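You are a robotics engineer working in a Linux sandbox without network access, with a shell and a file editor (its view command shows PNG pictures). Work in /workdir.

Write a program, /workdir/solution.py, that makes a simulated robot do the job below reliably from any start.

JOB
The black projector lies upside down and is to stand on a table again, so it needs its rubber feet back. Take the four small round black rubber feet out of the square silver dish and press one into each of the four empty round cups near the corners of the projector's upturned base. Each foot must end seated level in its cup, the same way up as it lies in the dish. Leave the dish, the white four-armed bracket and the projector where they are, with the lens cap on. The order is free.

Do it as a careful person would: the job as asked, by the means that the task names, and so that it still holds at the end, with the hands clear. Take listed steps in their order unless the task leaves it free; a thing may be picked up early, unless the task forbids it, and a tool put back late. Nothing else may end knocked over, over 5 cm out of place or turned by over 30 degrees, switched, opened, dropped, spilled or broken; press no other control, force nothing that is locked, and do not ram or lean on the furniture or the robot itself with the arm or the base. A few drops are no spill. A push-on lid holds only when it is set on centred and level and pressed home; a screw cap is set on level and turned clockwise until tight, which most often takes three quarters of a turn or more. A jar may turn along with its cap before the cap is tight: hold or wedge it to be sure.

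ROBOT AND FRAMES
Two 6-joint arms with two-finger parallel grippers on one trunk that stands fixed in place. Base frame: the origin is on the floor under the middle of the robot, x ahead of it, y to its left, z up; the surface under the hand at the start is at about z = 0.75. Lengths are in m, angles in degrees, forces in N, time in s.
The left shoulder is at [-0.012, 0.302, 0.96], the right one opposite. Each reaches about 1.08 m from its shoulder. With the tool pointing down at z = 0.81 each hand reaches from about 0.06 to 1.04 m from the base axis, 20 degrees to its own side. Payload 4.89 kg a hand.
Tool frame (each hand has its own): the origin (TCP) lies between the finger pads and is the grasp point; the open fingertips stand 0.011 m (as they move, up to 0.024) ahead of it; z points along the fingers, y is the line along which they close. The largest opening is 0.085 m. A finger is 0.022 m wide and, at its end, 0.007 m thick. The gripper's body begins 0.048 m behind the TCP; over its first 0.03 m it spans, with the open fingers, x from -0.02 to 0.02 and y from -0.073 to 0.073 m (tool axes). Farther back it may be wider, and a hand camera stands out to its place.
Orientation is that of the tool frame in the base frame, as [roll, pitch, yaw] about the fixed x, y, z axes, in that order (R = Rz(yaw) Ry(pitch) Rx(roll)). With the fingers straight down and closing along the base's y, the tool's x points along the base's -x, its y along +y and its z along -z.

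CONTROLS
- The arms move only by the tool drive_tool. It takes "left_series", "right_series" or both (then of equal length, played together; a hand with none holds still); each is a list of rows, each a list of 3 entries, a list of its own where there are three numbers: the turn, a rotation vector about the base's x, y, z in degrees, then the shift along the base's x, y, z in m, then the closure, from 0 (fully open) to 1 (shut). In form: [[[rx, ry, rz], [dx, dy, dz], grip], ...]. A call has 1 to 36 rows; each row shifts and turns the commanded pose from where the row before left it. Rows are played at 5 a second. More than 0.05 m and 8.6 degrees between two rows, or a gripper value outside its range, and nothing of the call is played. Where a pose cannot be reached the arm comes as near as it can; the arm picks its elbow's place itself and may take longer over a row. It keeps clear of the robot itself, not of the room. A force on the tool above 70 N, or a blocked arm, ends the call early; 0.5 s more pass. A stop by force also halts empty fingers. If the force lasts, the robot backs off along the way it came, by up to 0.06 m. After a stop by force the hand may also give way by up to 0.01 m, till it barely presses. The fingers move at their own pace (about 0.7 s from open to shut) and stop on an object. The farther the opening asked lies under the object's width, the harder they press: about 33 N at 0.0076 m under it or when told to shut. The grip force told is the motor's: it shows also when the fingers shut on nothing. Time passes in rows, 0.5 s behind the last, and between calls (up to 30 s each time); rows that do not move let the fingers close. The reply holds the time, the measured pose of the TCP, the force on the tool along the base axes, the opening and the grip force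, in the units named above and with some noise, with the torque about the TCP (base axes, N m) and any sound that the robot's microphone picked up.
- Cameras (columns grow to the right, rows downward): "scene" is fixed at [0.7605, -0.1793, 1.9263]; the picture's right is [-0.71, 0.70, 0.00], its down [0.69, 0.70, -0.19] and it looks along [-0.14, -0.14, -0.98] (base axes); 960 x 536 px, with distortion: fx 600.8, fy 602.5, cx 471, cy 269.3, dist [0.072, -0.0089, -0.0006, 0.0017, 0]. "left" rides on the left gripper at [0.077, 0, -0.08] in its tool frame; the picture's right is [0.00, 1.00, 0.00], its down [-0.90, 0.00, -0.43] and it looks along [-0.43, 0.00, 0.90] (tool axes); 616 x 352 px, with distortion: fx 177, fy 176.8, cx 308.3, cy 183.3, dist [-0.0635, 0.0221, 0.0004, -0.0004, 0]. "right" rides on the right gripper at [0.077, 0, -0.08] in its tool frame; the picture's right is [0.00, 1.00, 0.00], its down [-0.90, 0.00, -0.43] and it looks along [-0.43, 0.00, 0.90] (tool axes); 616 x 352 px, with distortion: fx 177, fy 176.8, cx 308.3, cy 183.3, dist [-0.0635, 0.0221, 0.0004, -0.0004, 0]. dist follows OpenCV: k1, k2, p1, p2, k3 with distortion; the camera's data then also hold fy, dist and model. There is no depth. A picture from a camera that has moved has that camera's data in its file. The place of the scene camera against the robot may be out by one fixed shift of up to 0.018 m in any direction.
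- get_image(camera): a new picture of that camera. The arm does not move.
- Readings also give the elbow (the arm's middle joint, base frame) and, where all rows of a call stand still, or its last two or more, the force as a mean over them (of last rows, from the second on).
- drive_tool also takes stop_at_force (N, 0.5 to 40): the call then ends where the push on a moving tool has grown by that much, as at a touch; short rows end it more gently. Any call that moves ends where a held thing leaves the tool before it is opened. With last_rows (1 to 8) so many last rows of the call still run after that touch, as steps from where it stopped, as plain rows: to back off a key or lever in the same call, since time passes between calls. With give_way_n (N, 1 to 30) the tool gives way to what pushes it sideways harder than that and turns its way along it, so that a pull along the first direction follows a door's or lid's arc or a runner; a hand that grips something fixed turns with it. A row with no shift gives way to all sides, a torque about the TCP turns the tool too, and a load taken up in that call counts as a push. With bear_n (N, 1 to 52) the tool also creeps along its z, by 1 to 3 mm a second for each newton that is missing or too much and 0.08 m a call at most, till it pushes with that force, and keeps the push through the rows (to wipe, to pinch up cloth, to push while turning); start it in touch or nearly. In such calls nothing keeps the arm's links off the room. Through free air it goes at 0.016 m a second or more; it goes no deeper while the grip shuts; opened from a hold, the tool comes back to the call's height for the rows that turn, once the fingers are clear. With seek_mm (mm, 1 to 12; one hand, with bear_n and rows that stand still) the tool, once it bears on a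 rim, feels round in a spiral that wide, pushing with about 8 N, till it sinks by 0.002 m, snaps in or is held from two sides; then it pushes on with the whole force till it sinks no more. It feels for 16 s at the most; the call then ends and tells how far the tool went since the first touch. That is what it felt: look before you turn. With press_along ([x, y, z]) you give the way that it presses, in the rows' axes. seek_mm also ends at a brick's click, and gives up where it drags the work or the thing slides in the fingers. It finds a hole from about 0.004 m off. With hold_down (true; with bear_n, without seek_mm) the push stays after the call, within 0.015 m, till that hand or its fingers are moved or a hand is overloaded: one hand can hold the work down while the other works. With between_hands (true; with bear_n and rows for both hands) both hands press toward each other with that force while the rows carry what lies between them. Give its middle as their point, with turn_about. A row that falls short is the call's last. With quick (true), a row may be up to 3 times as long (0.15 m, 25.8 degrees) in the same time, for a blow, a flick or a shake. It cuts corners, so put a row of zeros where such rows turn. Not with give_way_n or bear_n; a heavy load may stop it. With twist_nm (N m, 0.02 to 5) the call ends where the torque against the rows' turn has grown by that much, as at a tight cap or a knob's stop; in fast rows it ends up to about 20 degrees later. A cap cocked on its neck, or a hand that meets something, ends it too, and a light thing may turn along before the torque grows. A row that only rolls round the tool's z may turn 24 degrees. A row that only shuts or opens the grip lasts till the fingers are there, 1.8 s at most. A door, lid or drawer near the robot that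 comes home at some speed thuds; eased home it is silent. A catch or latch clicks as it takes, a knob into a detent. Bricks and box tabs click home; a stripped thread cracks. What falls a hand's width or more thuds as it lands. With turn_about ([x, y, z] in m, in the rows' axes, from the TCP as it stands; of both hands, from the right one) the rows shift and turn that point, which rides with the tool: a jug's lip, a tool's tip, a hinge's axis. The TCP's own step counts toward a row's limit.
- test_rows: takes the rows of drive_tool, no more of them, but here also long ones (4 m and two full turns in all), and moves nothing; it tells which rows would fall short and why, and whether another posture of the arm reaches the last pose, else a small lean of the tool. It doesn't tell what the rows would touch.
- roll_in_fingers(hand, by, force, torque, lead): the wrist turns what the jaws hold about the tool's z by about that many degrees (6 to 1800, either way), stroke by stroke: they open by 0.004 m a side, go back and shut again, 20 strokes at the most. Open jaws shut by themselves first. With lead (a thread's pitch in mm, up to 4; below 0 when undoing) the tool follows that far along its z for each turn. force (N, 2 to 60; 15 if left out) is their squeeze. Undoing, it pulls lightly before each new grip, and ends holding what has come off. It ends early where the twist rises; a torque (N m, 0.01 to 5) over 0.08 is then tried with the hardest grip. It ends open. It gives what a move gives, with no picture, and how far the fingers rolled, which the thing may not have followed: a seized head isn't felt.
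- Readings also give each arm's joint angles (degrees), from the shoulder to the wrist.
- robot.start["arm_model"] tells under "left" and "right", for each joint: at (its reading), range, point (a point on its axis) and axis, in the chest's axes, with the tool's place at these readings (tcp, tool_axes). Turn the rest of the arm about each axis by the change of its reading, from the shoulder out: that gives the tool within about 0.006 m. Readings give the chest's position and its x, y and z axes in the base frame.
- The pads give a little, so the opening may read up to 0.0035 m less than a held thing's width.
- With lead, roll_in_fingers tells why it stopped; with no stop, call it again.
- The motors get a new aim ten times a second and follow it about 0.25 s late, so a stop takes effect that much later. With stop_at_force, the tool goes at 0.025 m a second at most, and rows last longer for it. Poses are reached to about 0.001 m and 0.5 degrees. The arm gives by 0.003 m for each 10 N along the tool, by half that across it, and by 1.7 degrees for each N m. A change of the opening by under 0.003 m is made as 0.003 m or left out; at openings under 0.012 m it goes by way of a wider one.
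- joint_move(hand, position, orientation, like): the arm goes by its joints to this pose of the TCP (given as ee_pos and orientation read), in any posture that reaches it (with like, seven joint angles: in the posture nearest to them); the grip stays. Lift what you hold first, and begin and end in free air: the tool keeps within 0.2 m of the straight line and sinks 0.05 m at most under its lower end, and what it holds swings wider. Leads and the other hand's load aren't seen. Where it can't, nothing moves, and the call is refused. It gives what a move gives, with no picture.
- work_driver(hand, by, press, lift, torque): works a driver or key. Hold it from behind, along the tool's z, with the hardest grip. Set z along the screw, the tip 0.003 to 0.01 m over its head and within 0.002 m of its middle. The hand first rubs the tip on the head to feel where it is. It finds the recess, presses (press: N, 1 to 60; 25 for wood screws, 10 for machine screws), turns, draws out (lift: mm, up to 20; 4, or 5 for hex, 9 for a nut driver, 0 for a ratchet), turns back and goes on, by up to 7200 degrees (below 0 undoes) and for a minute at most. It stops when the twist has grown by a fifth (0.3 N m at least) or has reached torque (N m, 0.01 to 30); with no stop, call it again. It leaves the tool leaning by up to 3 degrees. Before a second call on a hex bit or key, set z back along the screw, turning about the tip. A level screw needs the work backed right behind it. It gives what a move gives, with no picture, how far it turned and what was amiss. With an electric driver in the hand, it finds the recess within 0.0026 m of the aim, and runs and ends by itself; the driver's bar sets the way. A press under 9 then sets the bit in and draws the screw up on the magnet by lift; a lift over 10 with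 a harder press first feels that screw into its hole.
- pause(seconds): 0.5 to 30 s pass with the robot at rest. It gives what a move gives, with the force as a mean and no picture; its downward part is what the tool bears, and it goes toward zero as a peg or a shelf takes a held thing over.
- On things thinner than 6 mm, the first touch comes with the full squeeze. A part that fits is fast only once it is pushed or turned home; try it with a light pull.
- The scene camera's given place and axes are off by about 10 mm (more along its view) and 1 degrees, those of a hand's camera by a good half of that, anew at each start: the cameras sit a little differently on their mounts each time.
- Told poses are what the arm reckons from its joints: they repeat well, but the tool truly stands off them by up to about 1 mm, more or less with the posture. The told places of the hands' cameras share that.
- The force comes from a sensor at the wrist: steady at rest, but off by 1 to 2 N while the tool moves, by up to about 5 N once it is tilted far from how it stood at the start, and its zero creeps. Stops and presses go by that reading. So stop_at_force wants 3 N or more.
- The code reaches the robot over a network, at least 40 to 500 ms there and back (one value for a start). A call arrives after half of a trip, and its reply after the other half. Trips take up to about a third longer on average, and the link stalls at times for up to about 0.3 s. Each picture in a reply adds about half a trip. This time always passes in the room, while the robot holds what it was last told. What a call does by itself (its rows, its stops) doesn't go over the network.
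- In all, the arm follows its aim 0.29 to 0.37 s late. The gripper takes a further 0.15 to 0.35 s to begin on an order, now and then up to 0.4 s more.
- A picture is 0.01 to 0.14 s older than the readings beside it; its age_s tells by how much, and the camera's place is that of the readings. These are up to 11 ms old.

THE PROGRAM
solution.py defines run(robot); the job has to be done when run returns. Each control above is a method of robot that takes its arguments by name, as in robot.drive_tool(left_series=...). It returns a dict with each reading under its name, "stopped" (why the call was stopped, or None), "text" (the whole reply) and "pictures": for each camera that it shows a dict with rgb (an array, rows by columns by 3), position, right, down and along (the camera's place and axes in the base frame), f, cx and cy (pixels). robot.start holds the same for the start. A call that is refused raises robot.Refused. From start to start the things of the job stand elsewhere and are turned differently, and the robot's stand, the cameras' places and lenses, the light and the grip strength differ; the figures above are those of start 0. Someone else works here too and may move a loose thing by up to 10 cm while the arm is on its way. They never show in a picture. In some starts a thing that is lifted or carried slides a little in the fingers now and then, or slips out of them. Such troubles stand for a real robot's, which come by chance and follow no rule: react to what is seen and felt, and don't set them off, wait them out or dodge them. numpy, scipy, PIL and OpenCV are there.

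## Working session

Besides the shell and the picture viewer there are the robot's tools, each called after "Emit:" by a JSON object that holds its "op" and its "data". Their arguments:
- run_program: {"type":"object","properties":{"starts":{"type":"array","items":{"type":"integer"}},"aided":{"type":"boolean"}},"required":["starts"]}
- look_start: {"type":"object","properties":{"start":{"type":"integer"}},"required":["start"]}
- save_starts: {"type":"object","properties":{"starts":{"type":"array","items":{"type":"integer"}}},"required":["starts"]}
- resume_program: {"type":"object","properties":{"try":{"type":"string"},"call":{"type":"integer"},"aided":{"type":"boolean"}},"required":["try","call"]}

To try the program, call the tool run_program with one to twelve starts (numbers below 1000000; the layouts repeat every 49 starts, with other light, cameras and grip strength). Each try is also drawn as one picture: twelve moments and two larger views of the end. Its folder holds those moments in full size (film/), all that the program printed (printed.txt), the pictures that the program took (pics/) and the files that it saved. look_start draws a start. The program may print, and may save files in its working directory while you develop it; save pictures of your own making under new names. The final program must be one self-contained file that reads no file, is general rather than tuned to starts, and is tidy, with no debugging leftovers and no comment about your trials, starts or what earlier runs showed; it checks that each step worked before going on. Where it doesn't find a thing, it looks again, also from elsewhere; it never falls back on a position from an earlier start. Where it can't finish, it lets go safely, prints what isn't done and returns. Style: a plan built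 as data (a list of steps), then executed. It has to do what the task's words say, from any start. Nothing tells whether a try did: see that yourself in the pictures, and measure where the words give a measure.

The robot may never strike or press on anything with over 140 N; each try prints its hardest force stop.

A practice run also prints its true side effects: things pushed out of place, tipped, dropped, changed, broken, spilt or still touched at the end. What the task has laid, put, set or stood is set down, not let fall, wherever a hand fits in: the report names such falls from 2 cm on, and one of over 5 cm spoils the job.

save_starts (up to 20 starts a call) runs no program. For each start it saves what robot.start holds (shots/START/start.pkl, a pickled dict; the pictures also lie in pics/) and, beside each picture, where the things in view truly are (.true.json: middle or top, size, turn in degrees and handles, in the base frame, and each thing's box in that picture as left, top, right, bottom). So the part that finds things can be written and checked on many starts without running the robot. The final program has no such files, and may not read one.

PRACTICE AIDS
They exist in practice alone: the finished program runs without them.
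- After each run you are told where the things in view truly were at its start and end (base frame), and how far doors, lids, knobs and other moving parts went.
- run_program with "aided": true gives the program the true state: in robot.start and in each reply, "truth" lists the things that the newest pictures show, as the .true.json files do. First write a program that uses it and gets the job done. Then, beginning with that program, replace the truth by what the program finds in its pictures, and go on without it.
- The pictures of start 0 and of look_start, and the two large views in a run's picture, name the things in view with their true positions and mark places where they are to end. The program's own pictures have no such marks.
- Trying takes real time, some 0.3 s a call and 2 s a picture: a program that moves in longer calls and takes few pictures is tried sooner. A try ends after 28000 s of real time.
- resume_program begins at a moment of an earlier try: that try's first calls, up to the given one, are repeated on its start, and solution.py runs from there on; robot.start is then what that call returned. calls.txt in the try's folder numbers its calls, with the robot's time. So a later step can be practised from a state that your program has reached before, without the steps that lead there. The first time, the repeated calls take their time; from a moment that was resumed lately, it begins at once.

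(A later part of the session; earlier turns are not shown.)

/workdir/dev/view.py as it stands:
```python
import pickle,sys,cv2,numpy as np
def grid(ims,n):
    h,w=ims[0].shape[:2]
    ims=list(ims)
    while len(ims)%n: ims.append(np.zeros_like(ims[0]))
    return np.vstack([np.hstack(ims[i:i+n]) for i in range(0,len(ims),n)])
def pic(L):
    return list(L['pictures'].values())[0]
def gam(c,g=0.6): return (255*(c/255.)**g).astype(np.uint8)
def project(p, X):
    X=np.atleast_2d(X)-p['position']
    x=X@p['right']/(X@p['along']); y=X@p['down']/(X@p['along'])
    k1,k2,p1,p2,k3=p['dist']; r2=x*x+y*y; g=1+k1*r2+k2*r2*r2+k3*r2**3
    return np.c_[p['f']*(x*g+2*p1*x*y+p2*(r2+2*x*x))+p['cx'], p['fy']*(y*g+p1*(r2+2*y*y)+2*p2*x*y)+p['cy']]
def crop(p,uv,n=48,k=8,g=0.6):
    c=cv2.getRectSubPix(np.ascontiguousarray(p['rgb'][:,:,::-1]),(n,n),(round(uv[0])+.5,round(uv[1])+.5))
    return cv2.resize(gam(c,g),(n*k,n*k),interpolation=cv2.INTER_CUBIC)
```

```bash
cd /workdir; cat $(ls -d runs/* | tail -1)/printed.txt
```

```text
go [ 0.53 -0.1   1.  ] -> [0.5287, -0.0997, 1.0007] [-179.9, 0.0, -180.0] F [0.4, -0.3, -0.3] w 0.0 25.8 None t 2.9 []
go [ 0.53 -0.1   0.8 ] -> [0.5306, -0.1002, 0.8001] [179.9, 0.0, -180.0] F [0.0, 0.5, -1.2] w 0.0 25.7 None t 4.8 []
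rel [0 0 0] got [0.1 0.  0.2] [ 0.5307 -0.1002  0.8003] [179.9, 0.0, -180.0] [0.0, 0.5, -1.1] 0.0 None 5.8
rel [0 0 0] got [0. 0. 0.] [ 0.5307 -0.1002  0.8003] [179.9, 0.0, -180.0] [0.3, 0.4, -1.4] 0.0 None 6.7
rel [0 0 0] got [0. 0. 0.] [ 0.5307 -0.1002  0.8003] [179.9, 0.0, -180.0] [-0.1, 0.4, -1.3] 0.0 None 7.7
rel [0.2 0.  0. ] got [0. 0. 0.] [ 0.5307 -0.1002  0.8003] [179.9, 0.0, -180.0] [0.3, 0.4, -1.1] 0.0 None 8.6
rel [0.2 0.  0. ] got [0. 0. 0.] [ 0.5307 -0.1002  0.8003] [179.9, 0.0, -180.0] [-0.1, 0.4, -1.0] 0.0 None 9.6
rel [0.2 0.  0. ] got [ 0.8 -0.7  0. ] [ 0.5315 -0.1009  0.8003] [179.9, 0.0, -180.0] [0.4, 0.3, -1.5] 0.0 None 10.5
rel [0.2 0.  0. ] got [0. 0. 0.] [ 0.5315 -0.1009  0.8003] [179.9, 0.0, -180.0] [0.4, 0.2, -1.2] 0.0 None 11.5
rel [-0.2  0.   0. ] got [0. 0. 0.] [ 0.5315 -0.1009  0.8003] [179.9, 0.0, -180.0] [0.3, -0.1, -1.5] 0.0 None 12.4
rel [-0.2  0.   0. ] got [0. 0. 0.] [ 0.5315 -0.1009  0.8003] [179.9, 0.0, -180.0] [0.0, 0.5, -1.5] 0.0 None 13.3
rel [-0.2  0.   0. ] got [0. 0. 0.] [ 0.5315 -0.1009  0.8003] [179.9, 0.0, -180.0] [0.4, 0.1, -1.4] 0.0 None 14.3
rel [-0.2  0.   0. ] got [-0.8  0.8  0.2] [ 0.5307 -0.1001  0.8005] [179.9, 0.0, -180.0] [0.6, 0.3, -1.5] 0.0 None 15.2
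rel [0.  0.5 0. ] got [0.1 0.  0. ] [ 0.5308 -0.1001  0.8005] [179.9, 0.0, -180.0] [0.4, 0.3, -1.2] 0.0 None 16.2
rel [0.  0.5 0. ] got [-0.1  0.   0. ] [ 0.5307 -0.1001  0.8005] [179.9, 0.0, -180.0] [0.4, 0.2, -1.6] 0.0 None 17.1
rel [0.  0.5 0. ] got [0.  1.3 0.2] [ 0.5307 -0.0988  0.8007] [179.9, 0.0, -180.0] [0.3, 0.0, -1.3] 0.0 None 18.1
rel [0.  0.5 0. ] got [0. 0. 0.] [ 0.5307 -0.0988  0.8007] [179.9, 0.0, -180.0] [0.4, -0.2, -1.1] 0.0 None 19.0
rel [ 0.  -0.5  0. ] got [0. 0. 0.] [ 0.5307 -0.0988  0.8007] [179.9, 0.0, -180.0] [0.0, -0.1, -1.6] 0.0 None 19.9
rel [ 0.  -0.5  0. ] got [0. 0. 0.] [ 0.5307 -0.0988  0.8007] [179.9, 0.0, -180.0] [0.5, -0.1, -1.3] 0.0 None 20.9
rel [ 0.  -0.5  0. ] got [ 0.1 -1.4 -0.4] [ 0.5308 -0.1002  0.8003] [179.9, 0.0, -180.0] [0.2, -0.4, -1.3] 0.0 None 21.8
rel [ 0.  -0.5  0. ] got [-0.1  0.   0. ] [ 0.5307 -0.1002  0.8003] [179.9, 0.0, -180.0] [0.4, 0.0, -1.5] 0.0 None 22.8
rel [ 0.  0. -1.] got [ 0.2  0.2 -0.8] [ 0.5309 -0.1     0.7995] [179.9, 0.0, -180.0] [0.2, -0.2, -1.4] 0.0 None 23.7
rel [ 0.  0. -1.] got [ 0.  -0.2 -1. ] [ 0.5309 -0.1002  0.7985] [179.9, 0.0, -180.0] [0.3, 0.0, -1.0] 0.0 None 24.6
rel [ 0.  0. -1.] got [-0.1  0.1 -0.9] [ 0.5308 -0.1001  0.7976] [179.9, 0.0, -180.0] [0.6, 0.5, -1.0] 0.0 None 25.6
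rel [0. 0. 1.] got [-0.2 -0.3  0.8] [ 0.5306 -0.1004  0.7984] [179.9, 0.0, -180.0] [0.9, 0.8, -1.2] 0.0 None 26.5
rel [0. 0. 1.] got [0.2 0.2 1.1] [ 0.5308 -0.1002  0.7995] [179.9, 0.0, -180.0] [0.6, 0.2, -0.6] 0.0 None 27.5
rel [0. 0. 1.] got [-0.1  0.1  1. ] [ 0.5307 -0.1001  0.8005] [179.9, 0.0, -180.0] [0.0, 0.2, -0.6] 0.0 None 28.4
rel [10.  0.  0.] got [10.4 -0.4  0.2] [ 0.5411 -0.1005  0.8007] [179.9, 0.0, -180.0] [0.3, 0.1, -0.5] 0.0 None 29.4
rel [0 0 0] got [-0.2 -0.1 -0.1] [ 0.5409 -0.1006  0.8006] [179.9, 0.0, -180.0] [0.1, 0.0, -0.3] 0.0 None 30.3
rel [-10.   0.   0.] got [-9.7 -0.3 -0.2] [ 0.5312 -0.1009  0.8004] [179.9, 0.1, -180.0] [1.3, -0.3, -1.1] 0.0 None 31.2
rel [0 0 0] got [0.1 0.  0.1] [ 0.5313 -0.1009  0.8005] [179.9, 0.0, -180.0] [1.2, -0.2, -1.5] 0.0 None 32.2
rel [10.  0.  0.] got [9.4 0.4 0.2] [ 0.5407 -0.1005  0.8007] [179.9, 0.0, -180.0] [0.5, -0.6, -0.6] 0.0 None 33.1
rel [0 0 0] got [-0.1 -0.1 -0.1] [ 0.5406 -0.1006  0.8006] [179.9, 0.0, -180.0] [0.3, -0.8, -0.8] 0.0 None 34.1
rel [-10.   0.   0.] got [-9.5 -0.4 -0.2] [ 0.5311 -0.101   0.8004] [179.9, 0.1, -180.0] [1.1, 0.2, -0.8] 0.0 None 35.0
rel [0 0 0] got [0.1 0.  0.1] [ 0.5312 -0.101   0.8005] [179.9, 0.0, -180.0] [1.5, -0.1, -1.0] 0.0 None 36.0
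go [ 0.53 -0.1   0.79] -> [0.5297, -0.0993, 0.7896] [179.9, 0.0, -180.0] F [-0.3, 0.7, 0.0] w 0.0 25.5 None t 36.9 []
rel [  0.   0. -20.] got [ -0.4  -0.7 -11.9] [ 0.5293 -0.1     0.7777] [179.9, 0.0, -180.0] [0.5, -0.4, 0.4] 0.0 stopped in row 15 (right hand): the force on the tool changed by as much as was asked; the commanded pose now lies on the row's line, as far along as the tool got 40.7
['clock: 40.7', 'left_ee_pos: [0.4741, 0.0103, 1.1782]']
rel [0 0 0] got [0.1 0.1 0. ] [ 0.5294 -0.0999  0.7777] [179.9, 0.0, -180.0] [0.4, -0.6, 0.4] 0.0 None 42.2
rel [ 0.  0. -1.] got [0. 0. 0.] [ 0.5294 -0.0999  0.7777] [179.9, 0.0, -180.0] [-0.2, -0.5, 2.7] 0.0 None 43.7
rel [ 0.  0. -1.] got [0. 0. 0.] [ 0.5294 -0.0999  0.7777] [179.9, 0.0, -180.0] [-0.6, -0.9, 5.2] 0.0 None 45.3
rel [ 0.  0. 20.] got [ 0.2  0.1 17.9] [ 0.5296 -0.0998  0.7956] [179.9, 0.1, -180.0] [0.0, 0.1, -1.1] 0.0 None 46.4
go [ 0.548 -0.082  0.79 ] -> [0.5475, -0.0814, 0.7899] [-179.9, -0.2, -180.0] F [-0.3, -0.3, -0.5] w 0.0 25.5 None t 47.4 []
rel [  0.   0. -20.] got [ 0.9 -0.4 -7.2] [ 0.5484 -0.0818  0.7827] [180.0, -0.1, -180.0] [0.6, 0.0, 0.4] 0.0 stopped in row 11 (right hand): the force on the tool changed by as much as was asked; the commanded pose now lies on the row's line, as far along as the tool got 50.1
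['clock: 50.1', 'left_ee_pos: [0.4741, 0.0103, 1.1782]']
rel [0 0 0] got [-0.1  0.   0. ] [ 0.5483 -0.0818  0.7827] [180.0, -0.2, -180.0] [0.6, -0.2, 0.1] 0.0 None 51.7
rel [ 0.  0. -1.] got [ 0.1  0.1 -0.1] [ 0.5484 -0.0817  0.7826] [180.0, -0.1, -180.0] [0.5, 0.0, 2.2] 0.0 None 53.2
rel [ 0.  0. -1.] got [ 0.1  0.  -0.1] [ 0.5485 -0.0817  0.7825] [180.0, -0.1, -180.0] [-0.3, -0.5, 5.0] 0.0 None 54.8
rel [ 0.  0. 20.] got [-0.1 -0.1 17.9] [ 0.5484 -0.0818  0.8004] [180.0, -0.1, -180.0] [0.5, 0.4, -0.3] 0.0 None 55.9
go [ 0.61  -0.082  0.79 ] -> [0.6096, -0.0821, 0.7904] [-179.9, -0.3, -180.0] F [-1.0, -0.3, -0.4] w 0.0 25.1 None t 57.1 []
rel [  0.   0. -20.] got [  0.2  -0.1 -16.5] [ 0.6098 -0.0822  0.7739] [180.0, -0.2, -180.0] [0.5, 0.4, 1.1] 0.0 stopped in row 19 (right hand): the force on the tool changed by as much as was asked; the commanded pose now lies on the row's line, as far along as the tool got 61.5
['clock: 61.5', 'left_ee_pos: [0.4741, 0.0103, 1.1782]']
rel [0 0 0] got [0. 0. 0.] [ 0.6098 -0.0822  0.7739] [180.0, -0.2, -180.0] [0.5, 0.3, 0.5] 0.0 None 63.0
rel [ 0.  0. -1.] got [ 0.   0.  -0.1] [ 0.6098 -0.0822  0.7738] [180.0, -0.1, -180.0] [-0.2, -0.1, 3.3] 0.0 None 64.6
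rel [ 0.  0. -1.] got [0.  0.1 0. ] [ 0.6098 -0.0821  0.7738] [180.0, -0.1, -180.0] [-0.7, -0.3, 5.7] 0.0 None 66.1
rel [ 0.  0. 20.] got [-0.1 -0.2 17.9] [ 0.6097 -0.0823  0.7917] [180.0, -0.1, -180.0] [0.6, 0.4, -1.1] 0.0 None 67.3
go [ 0.53 -0.1   0.95] -> [0.5301, -0.0994, 0.95] [180.0, -0.1, -180.0] F [1.2, -0.6, -1.4] w 0.0 24.8 None t 69.0 []
go [ 0.764 -0.437  0.945] -> [0.7646, -0.4372, 0.9444] [-179.9, 0.0, -180.0] F [0.0, 0.2, -0.4] w 0.0 25.6 None t 72.0 []
go [ 0.764 -0.437  0.9  ] -> [0.7637, -0.4365, 0.9003] [-179.8, 0.1, -180.0] F [0.7, 0.0, 0.0] w 0.0 25.2 None t 73.1 []
rel [  0.   0. -20.] got [-0.4 -0.4 -8.4] [ 0.7633 -0.4369  0.8919] [-179.8, 0.1, -180.0] [0.2, -0.9, 0.3] 0.0 stopped in row 13 (right hand): the force on the tool changed by as much as was asked; the commanded pose now lies on the row's line, as far along as the tool got 76.3
['clock: 76.3', 'left_ee_pos: [0.4741, 0.0103, 1.1782]']
rel [0 0 0] got [0.1 0.  0. ] [ 0.7634 -0.4369  0.8919] [-179.8, 0.1, -180.0] [0.6, -0.8, -0.3] 0.0 None 77.8
rel [ 0.  0. -1.] got [0. 0. 0.] [ 0.7634 -0.4369  0.8919] [-179.8, 0.1, -180.0] [0.7, -0.9, 2.2] 0.0 None 79.4
rel [ 0.  0. -1.] got [0. 0. 0.] [ 0.7634 -0.4369  0.8919] [-179.8, 0.1, -180.0] [0.2, -1.2, 4.4] 0.0 None 80.9
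rel [ 0.  0. 20.] got [ 0.3  0.1 17.9] [ 0.7637 -0.4368  0.9098] [-179.8, 0.1, -180.0] [1.1, -0.3, -1.8] 0.0 None 82.0
go [ 0.724 -0.417  0.9  ] -> [0.7238, -0.4171, 0.8999] [179.8, 0.4, -180.0] F [0.7, -0.7, -0.8] w 0.0 25.4 None t 83.2 []
rel [  0.   0. -30.] got [  0.3   0.  -17.4] [ 0.7241 -0.4171  0.8825] [179.8, 0.3, 180.0] [0.9, -0.7, 0.0] 0.0 stopped in row 21 (right hand): the force on the tool changed by as much as was asked; the commanded pose now lies on the row's line, as far along as the tool got 88.0
['clock: 88.0', 'left_ee_pos: [0.4741, 0.0103, 1.1782]']
rel [0 0 0] got [0.1 0.  0. ] [ 0.7242 -0.4171  0.8825] [179.8, 0.4, -180.0] [0.6, -0.5, -0.3] 0.0 None 89.5
rel [ 0.  0. -1.] got [0. 0. 0.] [ 0.7242 -0.4171  0.8825] [179.8, 0.3, 180.0] [0.4, -0.8, 2.3] 0.0 None 91.0
rel [ 0.  0. -1.] got [0. 0. 0.] [ 0.7242 -0.4171  0.8825] [179.8, 0.3, 180.0] [0.3, -0.6, 4.5] 0.0 None 92.6
rel [ 0.  0. 20.] got [-0.2  0.  18.2] [ 0.724  -0.4171  0.9007] [179.8, 0.2, 180.0] [0.4, -0.1, -1.0] 0.0 None 93.8
go [ 0.764 -0.437  0.945] -> [0.7636, -0.4372, 0.9452] [-179.9, -0.2, -180.0] F [0.3, -0.3, -1.6] w 0.0 25.3 None t 94.9 []
go [ 0.764 -0.437  0.905] -> [0.7643, -0.4367, 0.9047] [179.9, 20.3, -180.0] F [0.6, -0.6, -0.7] w 0.0 25.5 None t 96.3 []
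go [ 0.794 -0.437  0.905] -> [0.7938, -0.4371, 0.9053] [179.9, 19.5, 179.9] F [0.4, -0.1, -0.9] w 0.0 24.6 None t 97.4 []
go [ 0.814 -0.437  0.905] -> [0.8144, -0.4365, 0.9041] [179.9, 20.2, 180.0] F [-0.2, -0.3, -0.9] w 0.0 25.5 None t 98.6 []
go [ 0.764 -0.437  0.905] -> [0.7636, -0.4375, 0.9057] [-179.8, 35.3, -179.9] F [0.5, -0.2, 0.2] w 0.0 25.9 None t 100.2 []
go [ 0.794 -0.437  0.905] -> [0.7947, -0.4366, 0.905] [179.8, 34.8, 179.8] F [-0.4, 0.1, -1.3] w 0.0 24.8 None t 101.4 []
go [ 0.814 -0.437  0.905] -> [0.8135, -0.4372, 0.9052] [-179.9, 35.0, -179.9] F [-0.8, -0.3, 0.0] w 0.0 25.5 None t 102.6 []
go [ 0.764 -0.437  0.965] -> [0.7635, -0.4374, 0.9647] [180.0, 0.0, 179.9] F [0.9, -0.2, -0.8] w 0.0 25.2 None t 104.5 []
go [ 0.53 -0.08  0.95] -> [0.5327, -0.0832, 0.9506] [-179.8, 0.1, 179.9] F [1.0, -0.3, -0.9] w 0.0 25.7 None t 107.5 []
go [ 0.57  -0.08   0.795] -> [0.5698, -0.0803, 0.7955] [179.8, 19.8, -179.8] F [0.6, 0.3, -1.2] w 0.0 25.3 None t 109.4 []
go [ 0.6   -0.08   0.795] -> [0.6008, -0.0799, 0.7947] [-179.8, 20.1, -179.6] F [-0.6, -0.8, -0.9] w 0.0 25.2 None t 110.5 []
go [ 0.57  -0.08   0.795] -> [0.5701, -0.0791, 0.7951] [-179.9, 34.8, -180.0] F [-0.1, -0.5, -0.3] w 0.0 25.3 None t 111.9 []
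go [ 0.6   -0.08   0.795] -> [0.5992, -0.0805, 0.7953] [179.7, 35.1, 179.8] F [0.0, 0.9, -0.6] w 0.0 25.0 None t 113.0 []
```

```bash
cd /workdir; python3 -c "
import sys; sys.path.insert(0,'dev')
from view import *
log=pickle.load(open('runs/004_start0/log.pkl','rb'))
cups=[[0.538, -0.472, 0.865],[0.514, -0.315, 0.865],[0.764, -0.437, 0.865],[0.74, -0.28, 0.865]]
o=[]
for t,L in log:
    p=pic(L); X=cups[2] if t=='cup' else [.548,-.082,.757]
    print(t,p['position']-X, project(p,X))
    o.append(crop(p,project(p,X)[0],n=60,k=6))
cv2.imwrite('pics/a.png',grid(o,5))
"
```

```text
cup [-0.0991 -0.0002  0.088 ] [[308.34370074 191.26819582]]
cup [-0.068  -0.0006  0.0895] [[308.86347905 159.29800816]]
cup [-0.049  -0.0005  0.0873] [[308.76537156 131.4659878 ]]
cup [-0.1088 -0.0011  0.0615] [[310.14846038 182.62718057]]
cup [-0.0776 -0.0002  0.0616] [[308.27884295 156.20365629]]
cup [-0.0587 -0.0007  0.0613] [[310.02212861 130.09700659]]
dish [-0.0772  0.0007  0.0874] [[306.30087352 171.29193012]]
dish [-0.0463  0.0013  0.086 ] [[305.84745971 128.25170209]]
dish [-0.0863  0.0023  0.0596] [[304.64017495 168.00106396]]
dish [-0.0571  0.0008  0.0597] [[305.98939347 129.81931083]]
```

View /workdir/pics/a.png

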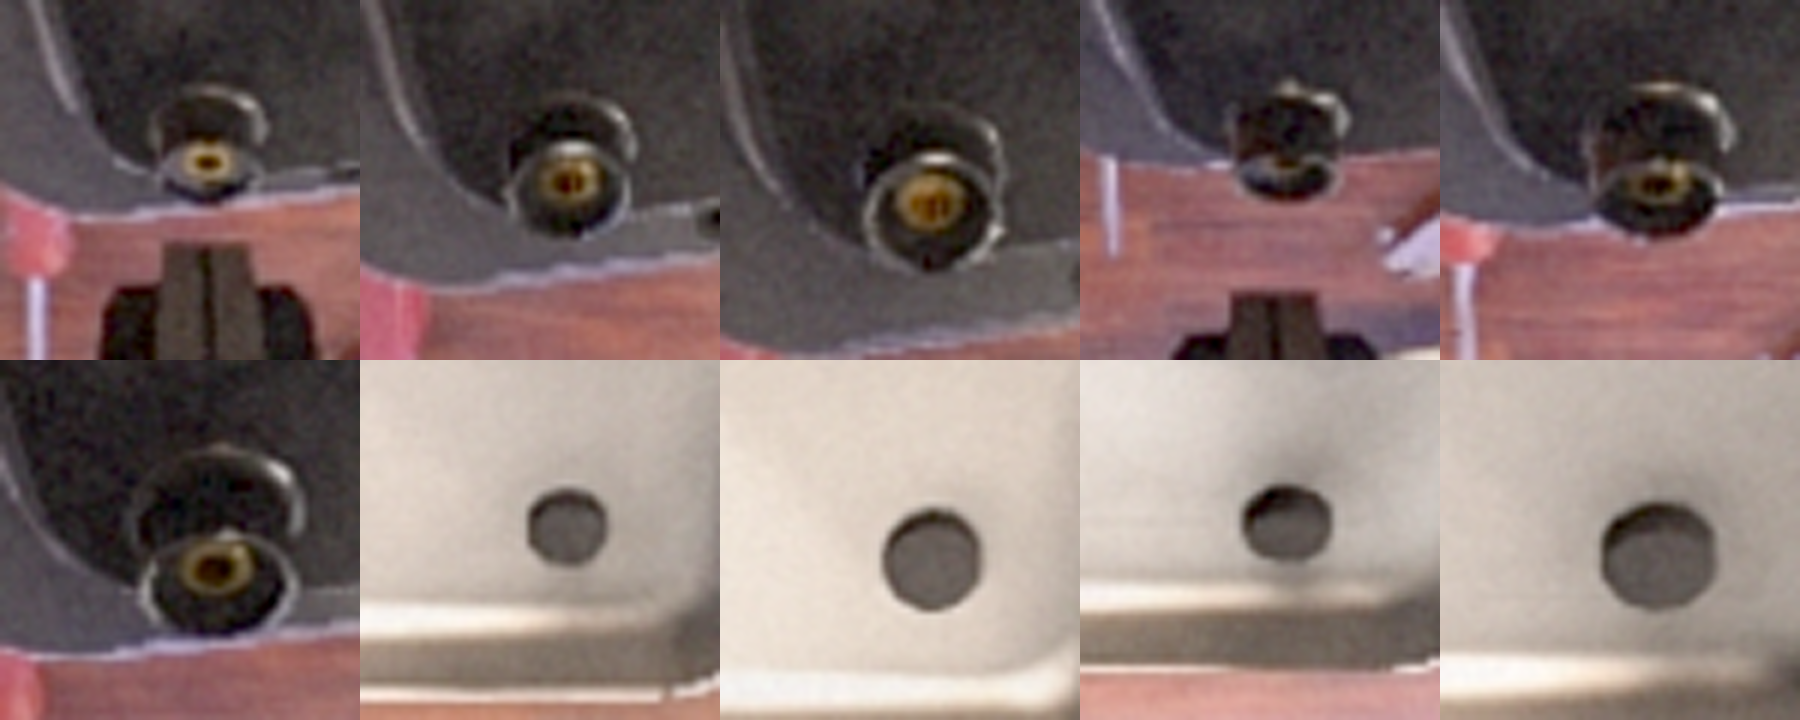

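```bash
cd /workdir; cat > dev/base.py <<'EOF'
import numpy as np, pickle, cv2
from scipy.spatial.transform import Rotation as Rot

def down(yaw, tilt=0.0):
    return Rot.from_euler('z', yaw, degrees=True) * Rot.from_euler('y', tilt, degrees=True) * Rot.from_euler('xyz', [180, 0, 180], degrees=True)

class Arm:
    def __init__(s, robot, side):
        s.r, s.side = robot, side
        s.last = robot.start
        s.grip = 0.0
        s.log = []
        s.p, s.R = s.meas()
    def meas(s):
        return np.array(s.last[s.side + '_ee_pos']), Rot.from_euler('xyz', s.last[s.side + '_orientation'], degrees=True)
    def show(s, tag):
        L = s.last
        print(tag, 'cmd', np.round(s.p, 4), '->', L[s.side + '_ee_pos'], L[s.side + '_orientation'], 'F', L[s.side + '_ft_force'], 'T', L[s.side + '_ft_torque'], 'w', L[s.side + '_width'], L[s.side + '_gripper_force'], L['stopped'], 't', L['clock'], {k: v for k, v in L.items() if k not in s.r.start and k not in ('truth',) and 'joints allow' not in k})
    def go(s, p=None, R=None, grip=None, step=0.04, hold=0, **kw):
        p0, R0 = s.p, s.R
        p = p0 if p is None else np.array(p, float); R = R0 if R is None else R
        if grip is not None: s.grip = grip
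        rv = (R * R0.inv()).as_rotvec(degrees=True); d = p - p0
        n = int(max(1, np.ceil(np.linalg.norm(d) / step), np.ceil(np.linalg.norm(rv) / 8)))
        rows = [[(rv / n).tolist(), (d / n).tolist(), s.grip]] * n + [[[0, 0, 0], [0, 0, 0], s.grip]] * hold
        s.p, s.R = p, R
        while rows:
            s.last = s.r.drive_tool(**{s.side + '_series': rows[:36]}, **kw); rows = rows[36:]
            if s.last['stopped'] or 'bear_n' in kw:
                m = s.meas()[0]
                if 'seek_mm' in kw: s.p = m
                else: s.p = np.array([p[0], p[1], m[2]])
                break
        s.show('go')
        return s.last
    def rel(s, d, **kw):
        return s.go(s.p + d, **kw)
    def shot(s, tag, cam=None):
        L = s.r.get_image(camera=cam or s.side)
        s.log.append((tag, L, s.last))
        return L
    def save(s, name='log.pkl'):
        pickle.dump(s.log, open(name, 'wb'))
EOF
cat dev/base.py > solution.py; cat >> solution.py <<'EOF'

def run(robot):
    T = robot.start['truth']
    feet = [np.array(t['centre']) for t in T if t['name'] == 'rubber foot']
    cups = [np.array(t['top']) for t in T if 'cup' in t['name']]
    a = Arm(robot, 'right')
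    def tr():
        print([(t['centre'], t['tilt'], t['foot_top_z']) for t in a.shot('x')['truth'] if t['name'] == 'rubber foot'])
    for i, (f, c) in enumerate(zip(feet, cups)):
        print('=== foot', i, f, c)
        a.go([f[0], f[1], 0.95], down(0), grip=0.76)
        a.go([f[0], f[1], 0.795]); tr()
        a.go([f[0], f[1], 0.7827 - [0.002, 0.0025, 0.003, 0.002][i]], step=0.005, hold=2); tr()
        a.go(grip=[1, 1, 0.95, 0.93][i], hold=2); tr()
        a.rel([0, 0, 0.02], step=0.01); tr()
        a.go([f[0], f[1], 0.95]); tr()
        a.go([c[0], c[1], 0.95]); tr()
        a.go([c[0], c[1], 0.90], hold=2); tr()
        a.rel([0, 0, -0.012], step=0.001, stop_at_force=4); tr()
        if i % 2 == 0:
            L = a.go(hold=4, bear_n=12, seek_mm=3)
        else:
            L = a.go(hold=10, bear_n=12)
        print(L['text']); tr()
        a.go(grip=0.8, hold=2); tr()
        a.rel([0, 0, 0.015]); tr()
        a.go(grip=1, hold=2)
        a.rel([0, 0, -0.02], step=0.001, stop_at_force=4)
        for f in (5, 10, 20, 30):
            a.go(hold=8, bear_n=f)
        a.rel([0, 0, 0.02]); a.rel([0.05, 0, 0]); tr()
        a.rel([0, 0, 0.04])
    a.save()
EOF
```

```text
(no output)
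```

Emit:
{"op": "run_program", "data": {"starts": [0], "aided": true}}

```text
start 0: the program ran to its end; ended at 206 s after 132 calls; force stops 0; side effects: none; picture: runs/005_start0/film.png
truly, at the start (base frame, m): rubber foot middle [0.548, -0.118, 0.756], turned -90.0 degrees; lens side rear foot cup top [0.538, -0.472, 0.865], turned -171.0 degrees; rubber foot middle [0.512, -0.118, 0.756], turned -90.0 degrees; lens side front foot cup top [0.514, -0.315, 0.865], turned -171.0 degrees; rubber foot middle [0.548, -0.082, 0.756], turned -90.0 degrees; vent side rear foot cup top [0.764, -0.437, 0.865], turned -171.0 degrees; rubber foot middle [0.512, -0.082, 0.756], turned -90.0 degrees; vent side front foot cup top [0.74, -0.28, 0.865], turned -171.0 degrees; screw dish middle [0.53, -0.1, 0.756], turned -90.0 degrees; projector middle [0.636, -0.359, 0.81], turned -171.0 degrees; lens cap middle [0.532, -0.218, 0.822], turned -171.0 degrees; ceiling bracket middle [1.156, -0.34, 0.775], turned -90.0 degrees; tilt foot middle [0.606, -0.267, 0.857], turned -171.0 degrees; focus ring middle [0.533, -0.228, 0.822], turned to 20.0 degrees (shut 0.0, open 120.0)
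truly, at the end (base frame, m): rubber foot middle [0.55, -0.135, 0.757], turned -91.0 degrees; lens side rear foot cup top [0.538, -0.472, 0.865], turned -171.0 degrees; rubber foot middle [0.514, -0.315, 0.868], turned -120.0 degrees; lens side front foot cup top [0.514, -0.315, 0.865], turned -171.0 degrees; rubber foot middle [0.728, -0.406, 0.862], turned -70.0 degrees; vent side rear foot cup top [0.764, -0.437, 0.865], turned -171.0 degrees; rubber foot middle [0.741, -0.298, 0.861], turned 88.0 degrees; vent side front foot cup top [0.74, -0.28, 0.865], turned -171.0 degrees; screw dish middle [0.532, -0.116, 0.756], turned -92.0 degrees; projector middle [0.636, -0.36, 0.81], turned -171.0 degrees; lens cap middle [0.532, -0.218, 0.822], turned -171.0 degrees; ceiling bracket middle [1.156, -0.34, 0.775], turned -90.0 degrees; dust filter middle [0.781, -0.367, 0.817], turned -171.0 degrees; tilt foot middle [0.606, -0.267, 0.857], turned -171.0 degrees; outer pliers handle middle [0.979, -0.365, 0.756], turned to -0.0 degrees (shut 0.0, open 172.0); inner pliers handle middle [0.985, -0.352, 0.756], turned to -0.0 degrees (shut 0.0, open 172.0)
truly, parts that move: focus ring turns from 0 (shut) to 120 (open) degrees: 20 at the start, 20 to 20 on the way, 20 at the end; outer pliers handle turns from 0 (shut) to 172 (open) degrees: -0 at the start, -0 to -0 on the way, -0 at the end; inner pliers handle turns from 0 (shut) to 172 (open) degrees: -0 at the start, -0 to -0 on the way, -0 at the end
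5, -0.03] w 0.0176 0.0 None t 186.6 {}
[([0.55, -0.135, 0.757], 0, [0.754, 0.759]), ([0.514, -0.315, 0.868], 0, [0.865, 0.87]), ([0.728, -0.406, 0.862], 0, [0.859, 0.864]), ([0.741, -0.298, 0.861], 180, [0.859, 0.864])]
go cmd [ 0.74   -0.28    0.9071] -> [0.7441, -0.2871, 0.9022] [179.6, -0.1, -179.8] F [1.3, -0.4, -0.3] T [0.08, 0.2, -0.04] w 0.0 23.3 None t 188.6 {'left_mean force': [-0.71, -0.29, -0.49], 'right_mean force': [1.1, -0.16, -0.44]}
go cmd [ 0.74   -0.28    0.8917] -> [0.744, -0.2871, 0.8917] [179.6, -0.2, -179.8] F [0.6, -0.4, -0.5] T [0.08, 0.1, -0.01] w 0.0 23.6 stopped in row 14 (right hand): the force on the tool changed by as much as was asked; the commanded pose now lies on the row's line, as far along as the tool got t 192.0 {'stopped in row 14 (right hand)': "the force on the tool changed by as much as was asked; the commanded pose now lies on the row's line, as far along as the tool got"}
go cmd [ 0.74   -0.28    0.8917] -> [0.744, -0.2872, 0.8917] [179.6, -0.1, -179.8] F [-0.8, -0.6, 5.6] T [0.09, 0.12, 0.02] w 0.0 23.5 None t 194.5 {'left_mean force': [-0.72, -0.29, -0.48], 'right_mean force': [-0.62, -0.68, 5.07]}
go cmd [ 0.74   -0.28    0.8917] -> [0.744, -0.2872, 0.8917] [179.5, 0.0, -179.8] F [-2.3, -0.9, 11.6] T [0.12, 0.21, 0.0] w 0.0 23.6 None t 197.1 {'left_mean force': [-0.69, -0.28, -0.47], 'right_mean force': [-1.75, -0.81, 9.51]}
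go cmd [ 0.74   -0.28    0.8917] -> [0.744, -0.2872, 0.8917] [179.5, 0.1, -179.8] F [-4.2, -1.2, 21.2] T [0.19, 0.24, -0.01] w 0.0 22.8 None t 199.6 {'left_mean force': [-0.7, -0.31, -0.49], 'right_mean force': [-4.0, -1.16, 19.27]}
go cmd [ 0.74   -0.28    0.8917] -> [0.744, -0.2872, 0.8917] [179.5, 0.0, -179.8] F [-6.8, -1.4, 30.1] T [0.14, 0.28, -0.01] w 0.0 23.4 None t 202.2 {'left_mean force': [-0.69, -0.32, -0.52], 'right_mean force': [-6.14, -1.43, 29.07]}
go cmd [ 0.74   -0.28    0.9117] -> [0.7444, -0.2875, 0.8966] [179.6, -0.1, -179.8] F [0.9, 0.3, -1.7] T [-0.02, 0.16, -0.02] w 0.0 23.3 None t 203.1 {}
go cmd [ 0.79   -0.28    0.9117] -> [0.7941, -0.2878, 0.896] [179.8, -0.2, -179.8] F [1.2, -0.4, -0.9] T [0.01, 0.18, -0.02] w 0.0 23.7 None t 204.3 {}
[([0.55, -0.135, 0.757], 0, [0.754, 0.759]), ([0.514, -0.315, 0.868], 0, [0.865, 0.87]), ([0.728, -0.406, 0.862], 0, [0.859, 0.864]), ([0.741, -0.298, 0.861], 180, [0.859, 0.864])]
go cmd [ 0.79   -0.28    0.9517] -> [0.7939, -0.2874, 0.9367] [-180.0, 0.0, -179.9] F [0.8, -0.2, -1.0] T [0.02, 0.12, -0.04] w 0.0 23.3 None t 205.7 {}
```

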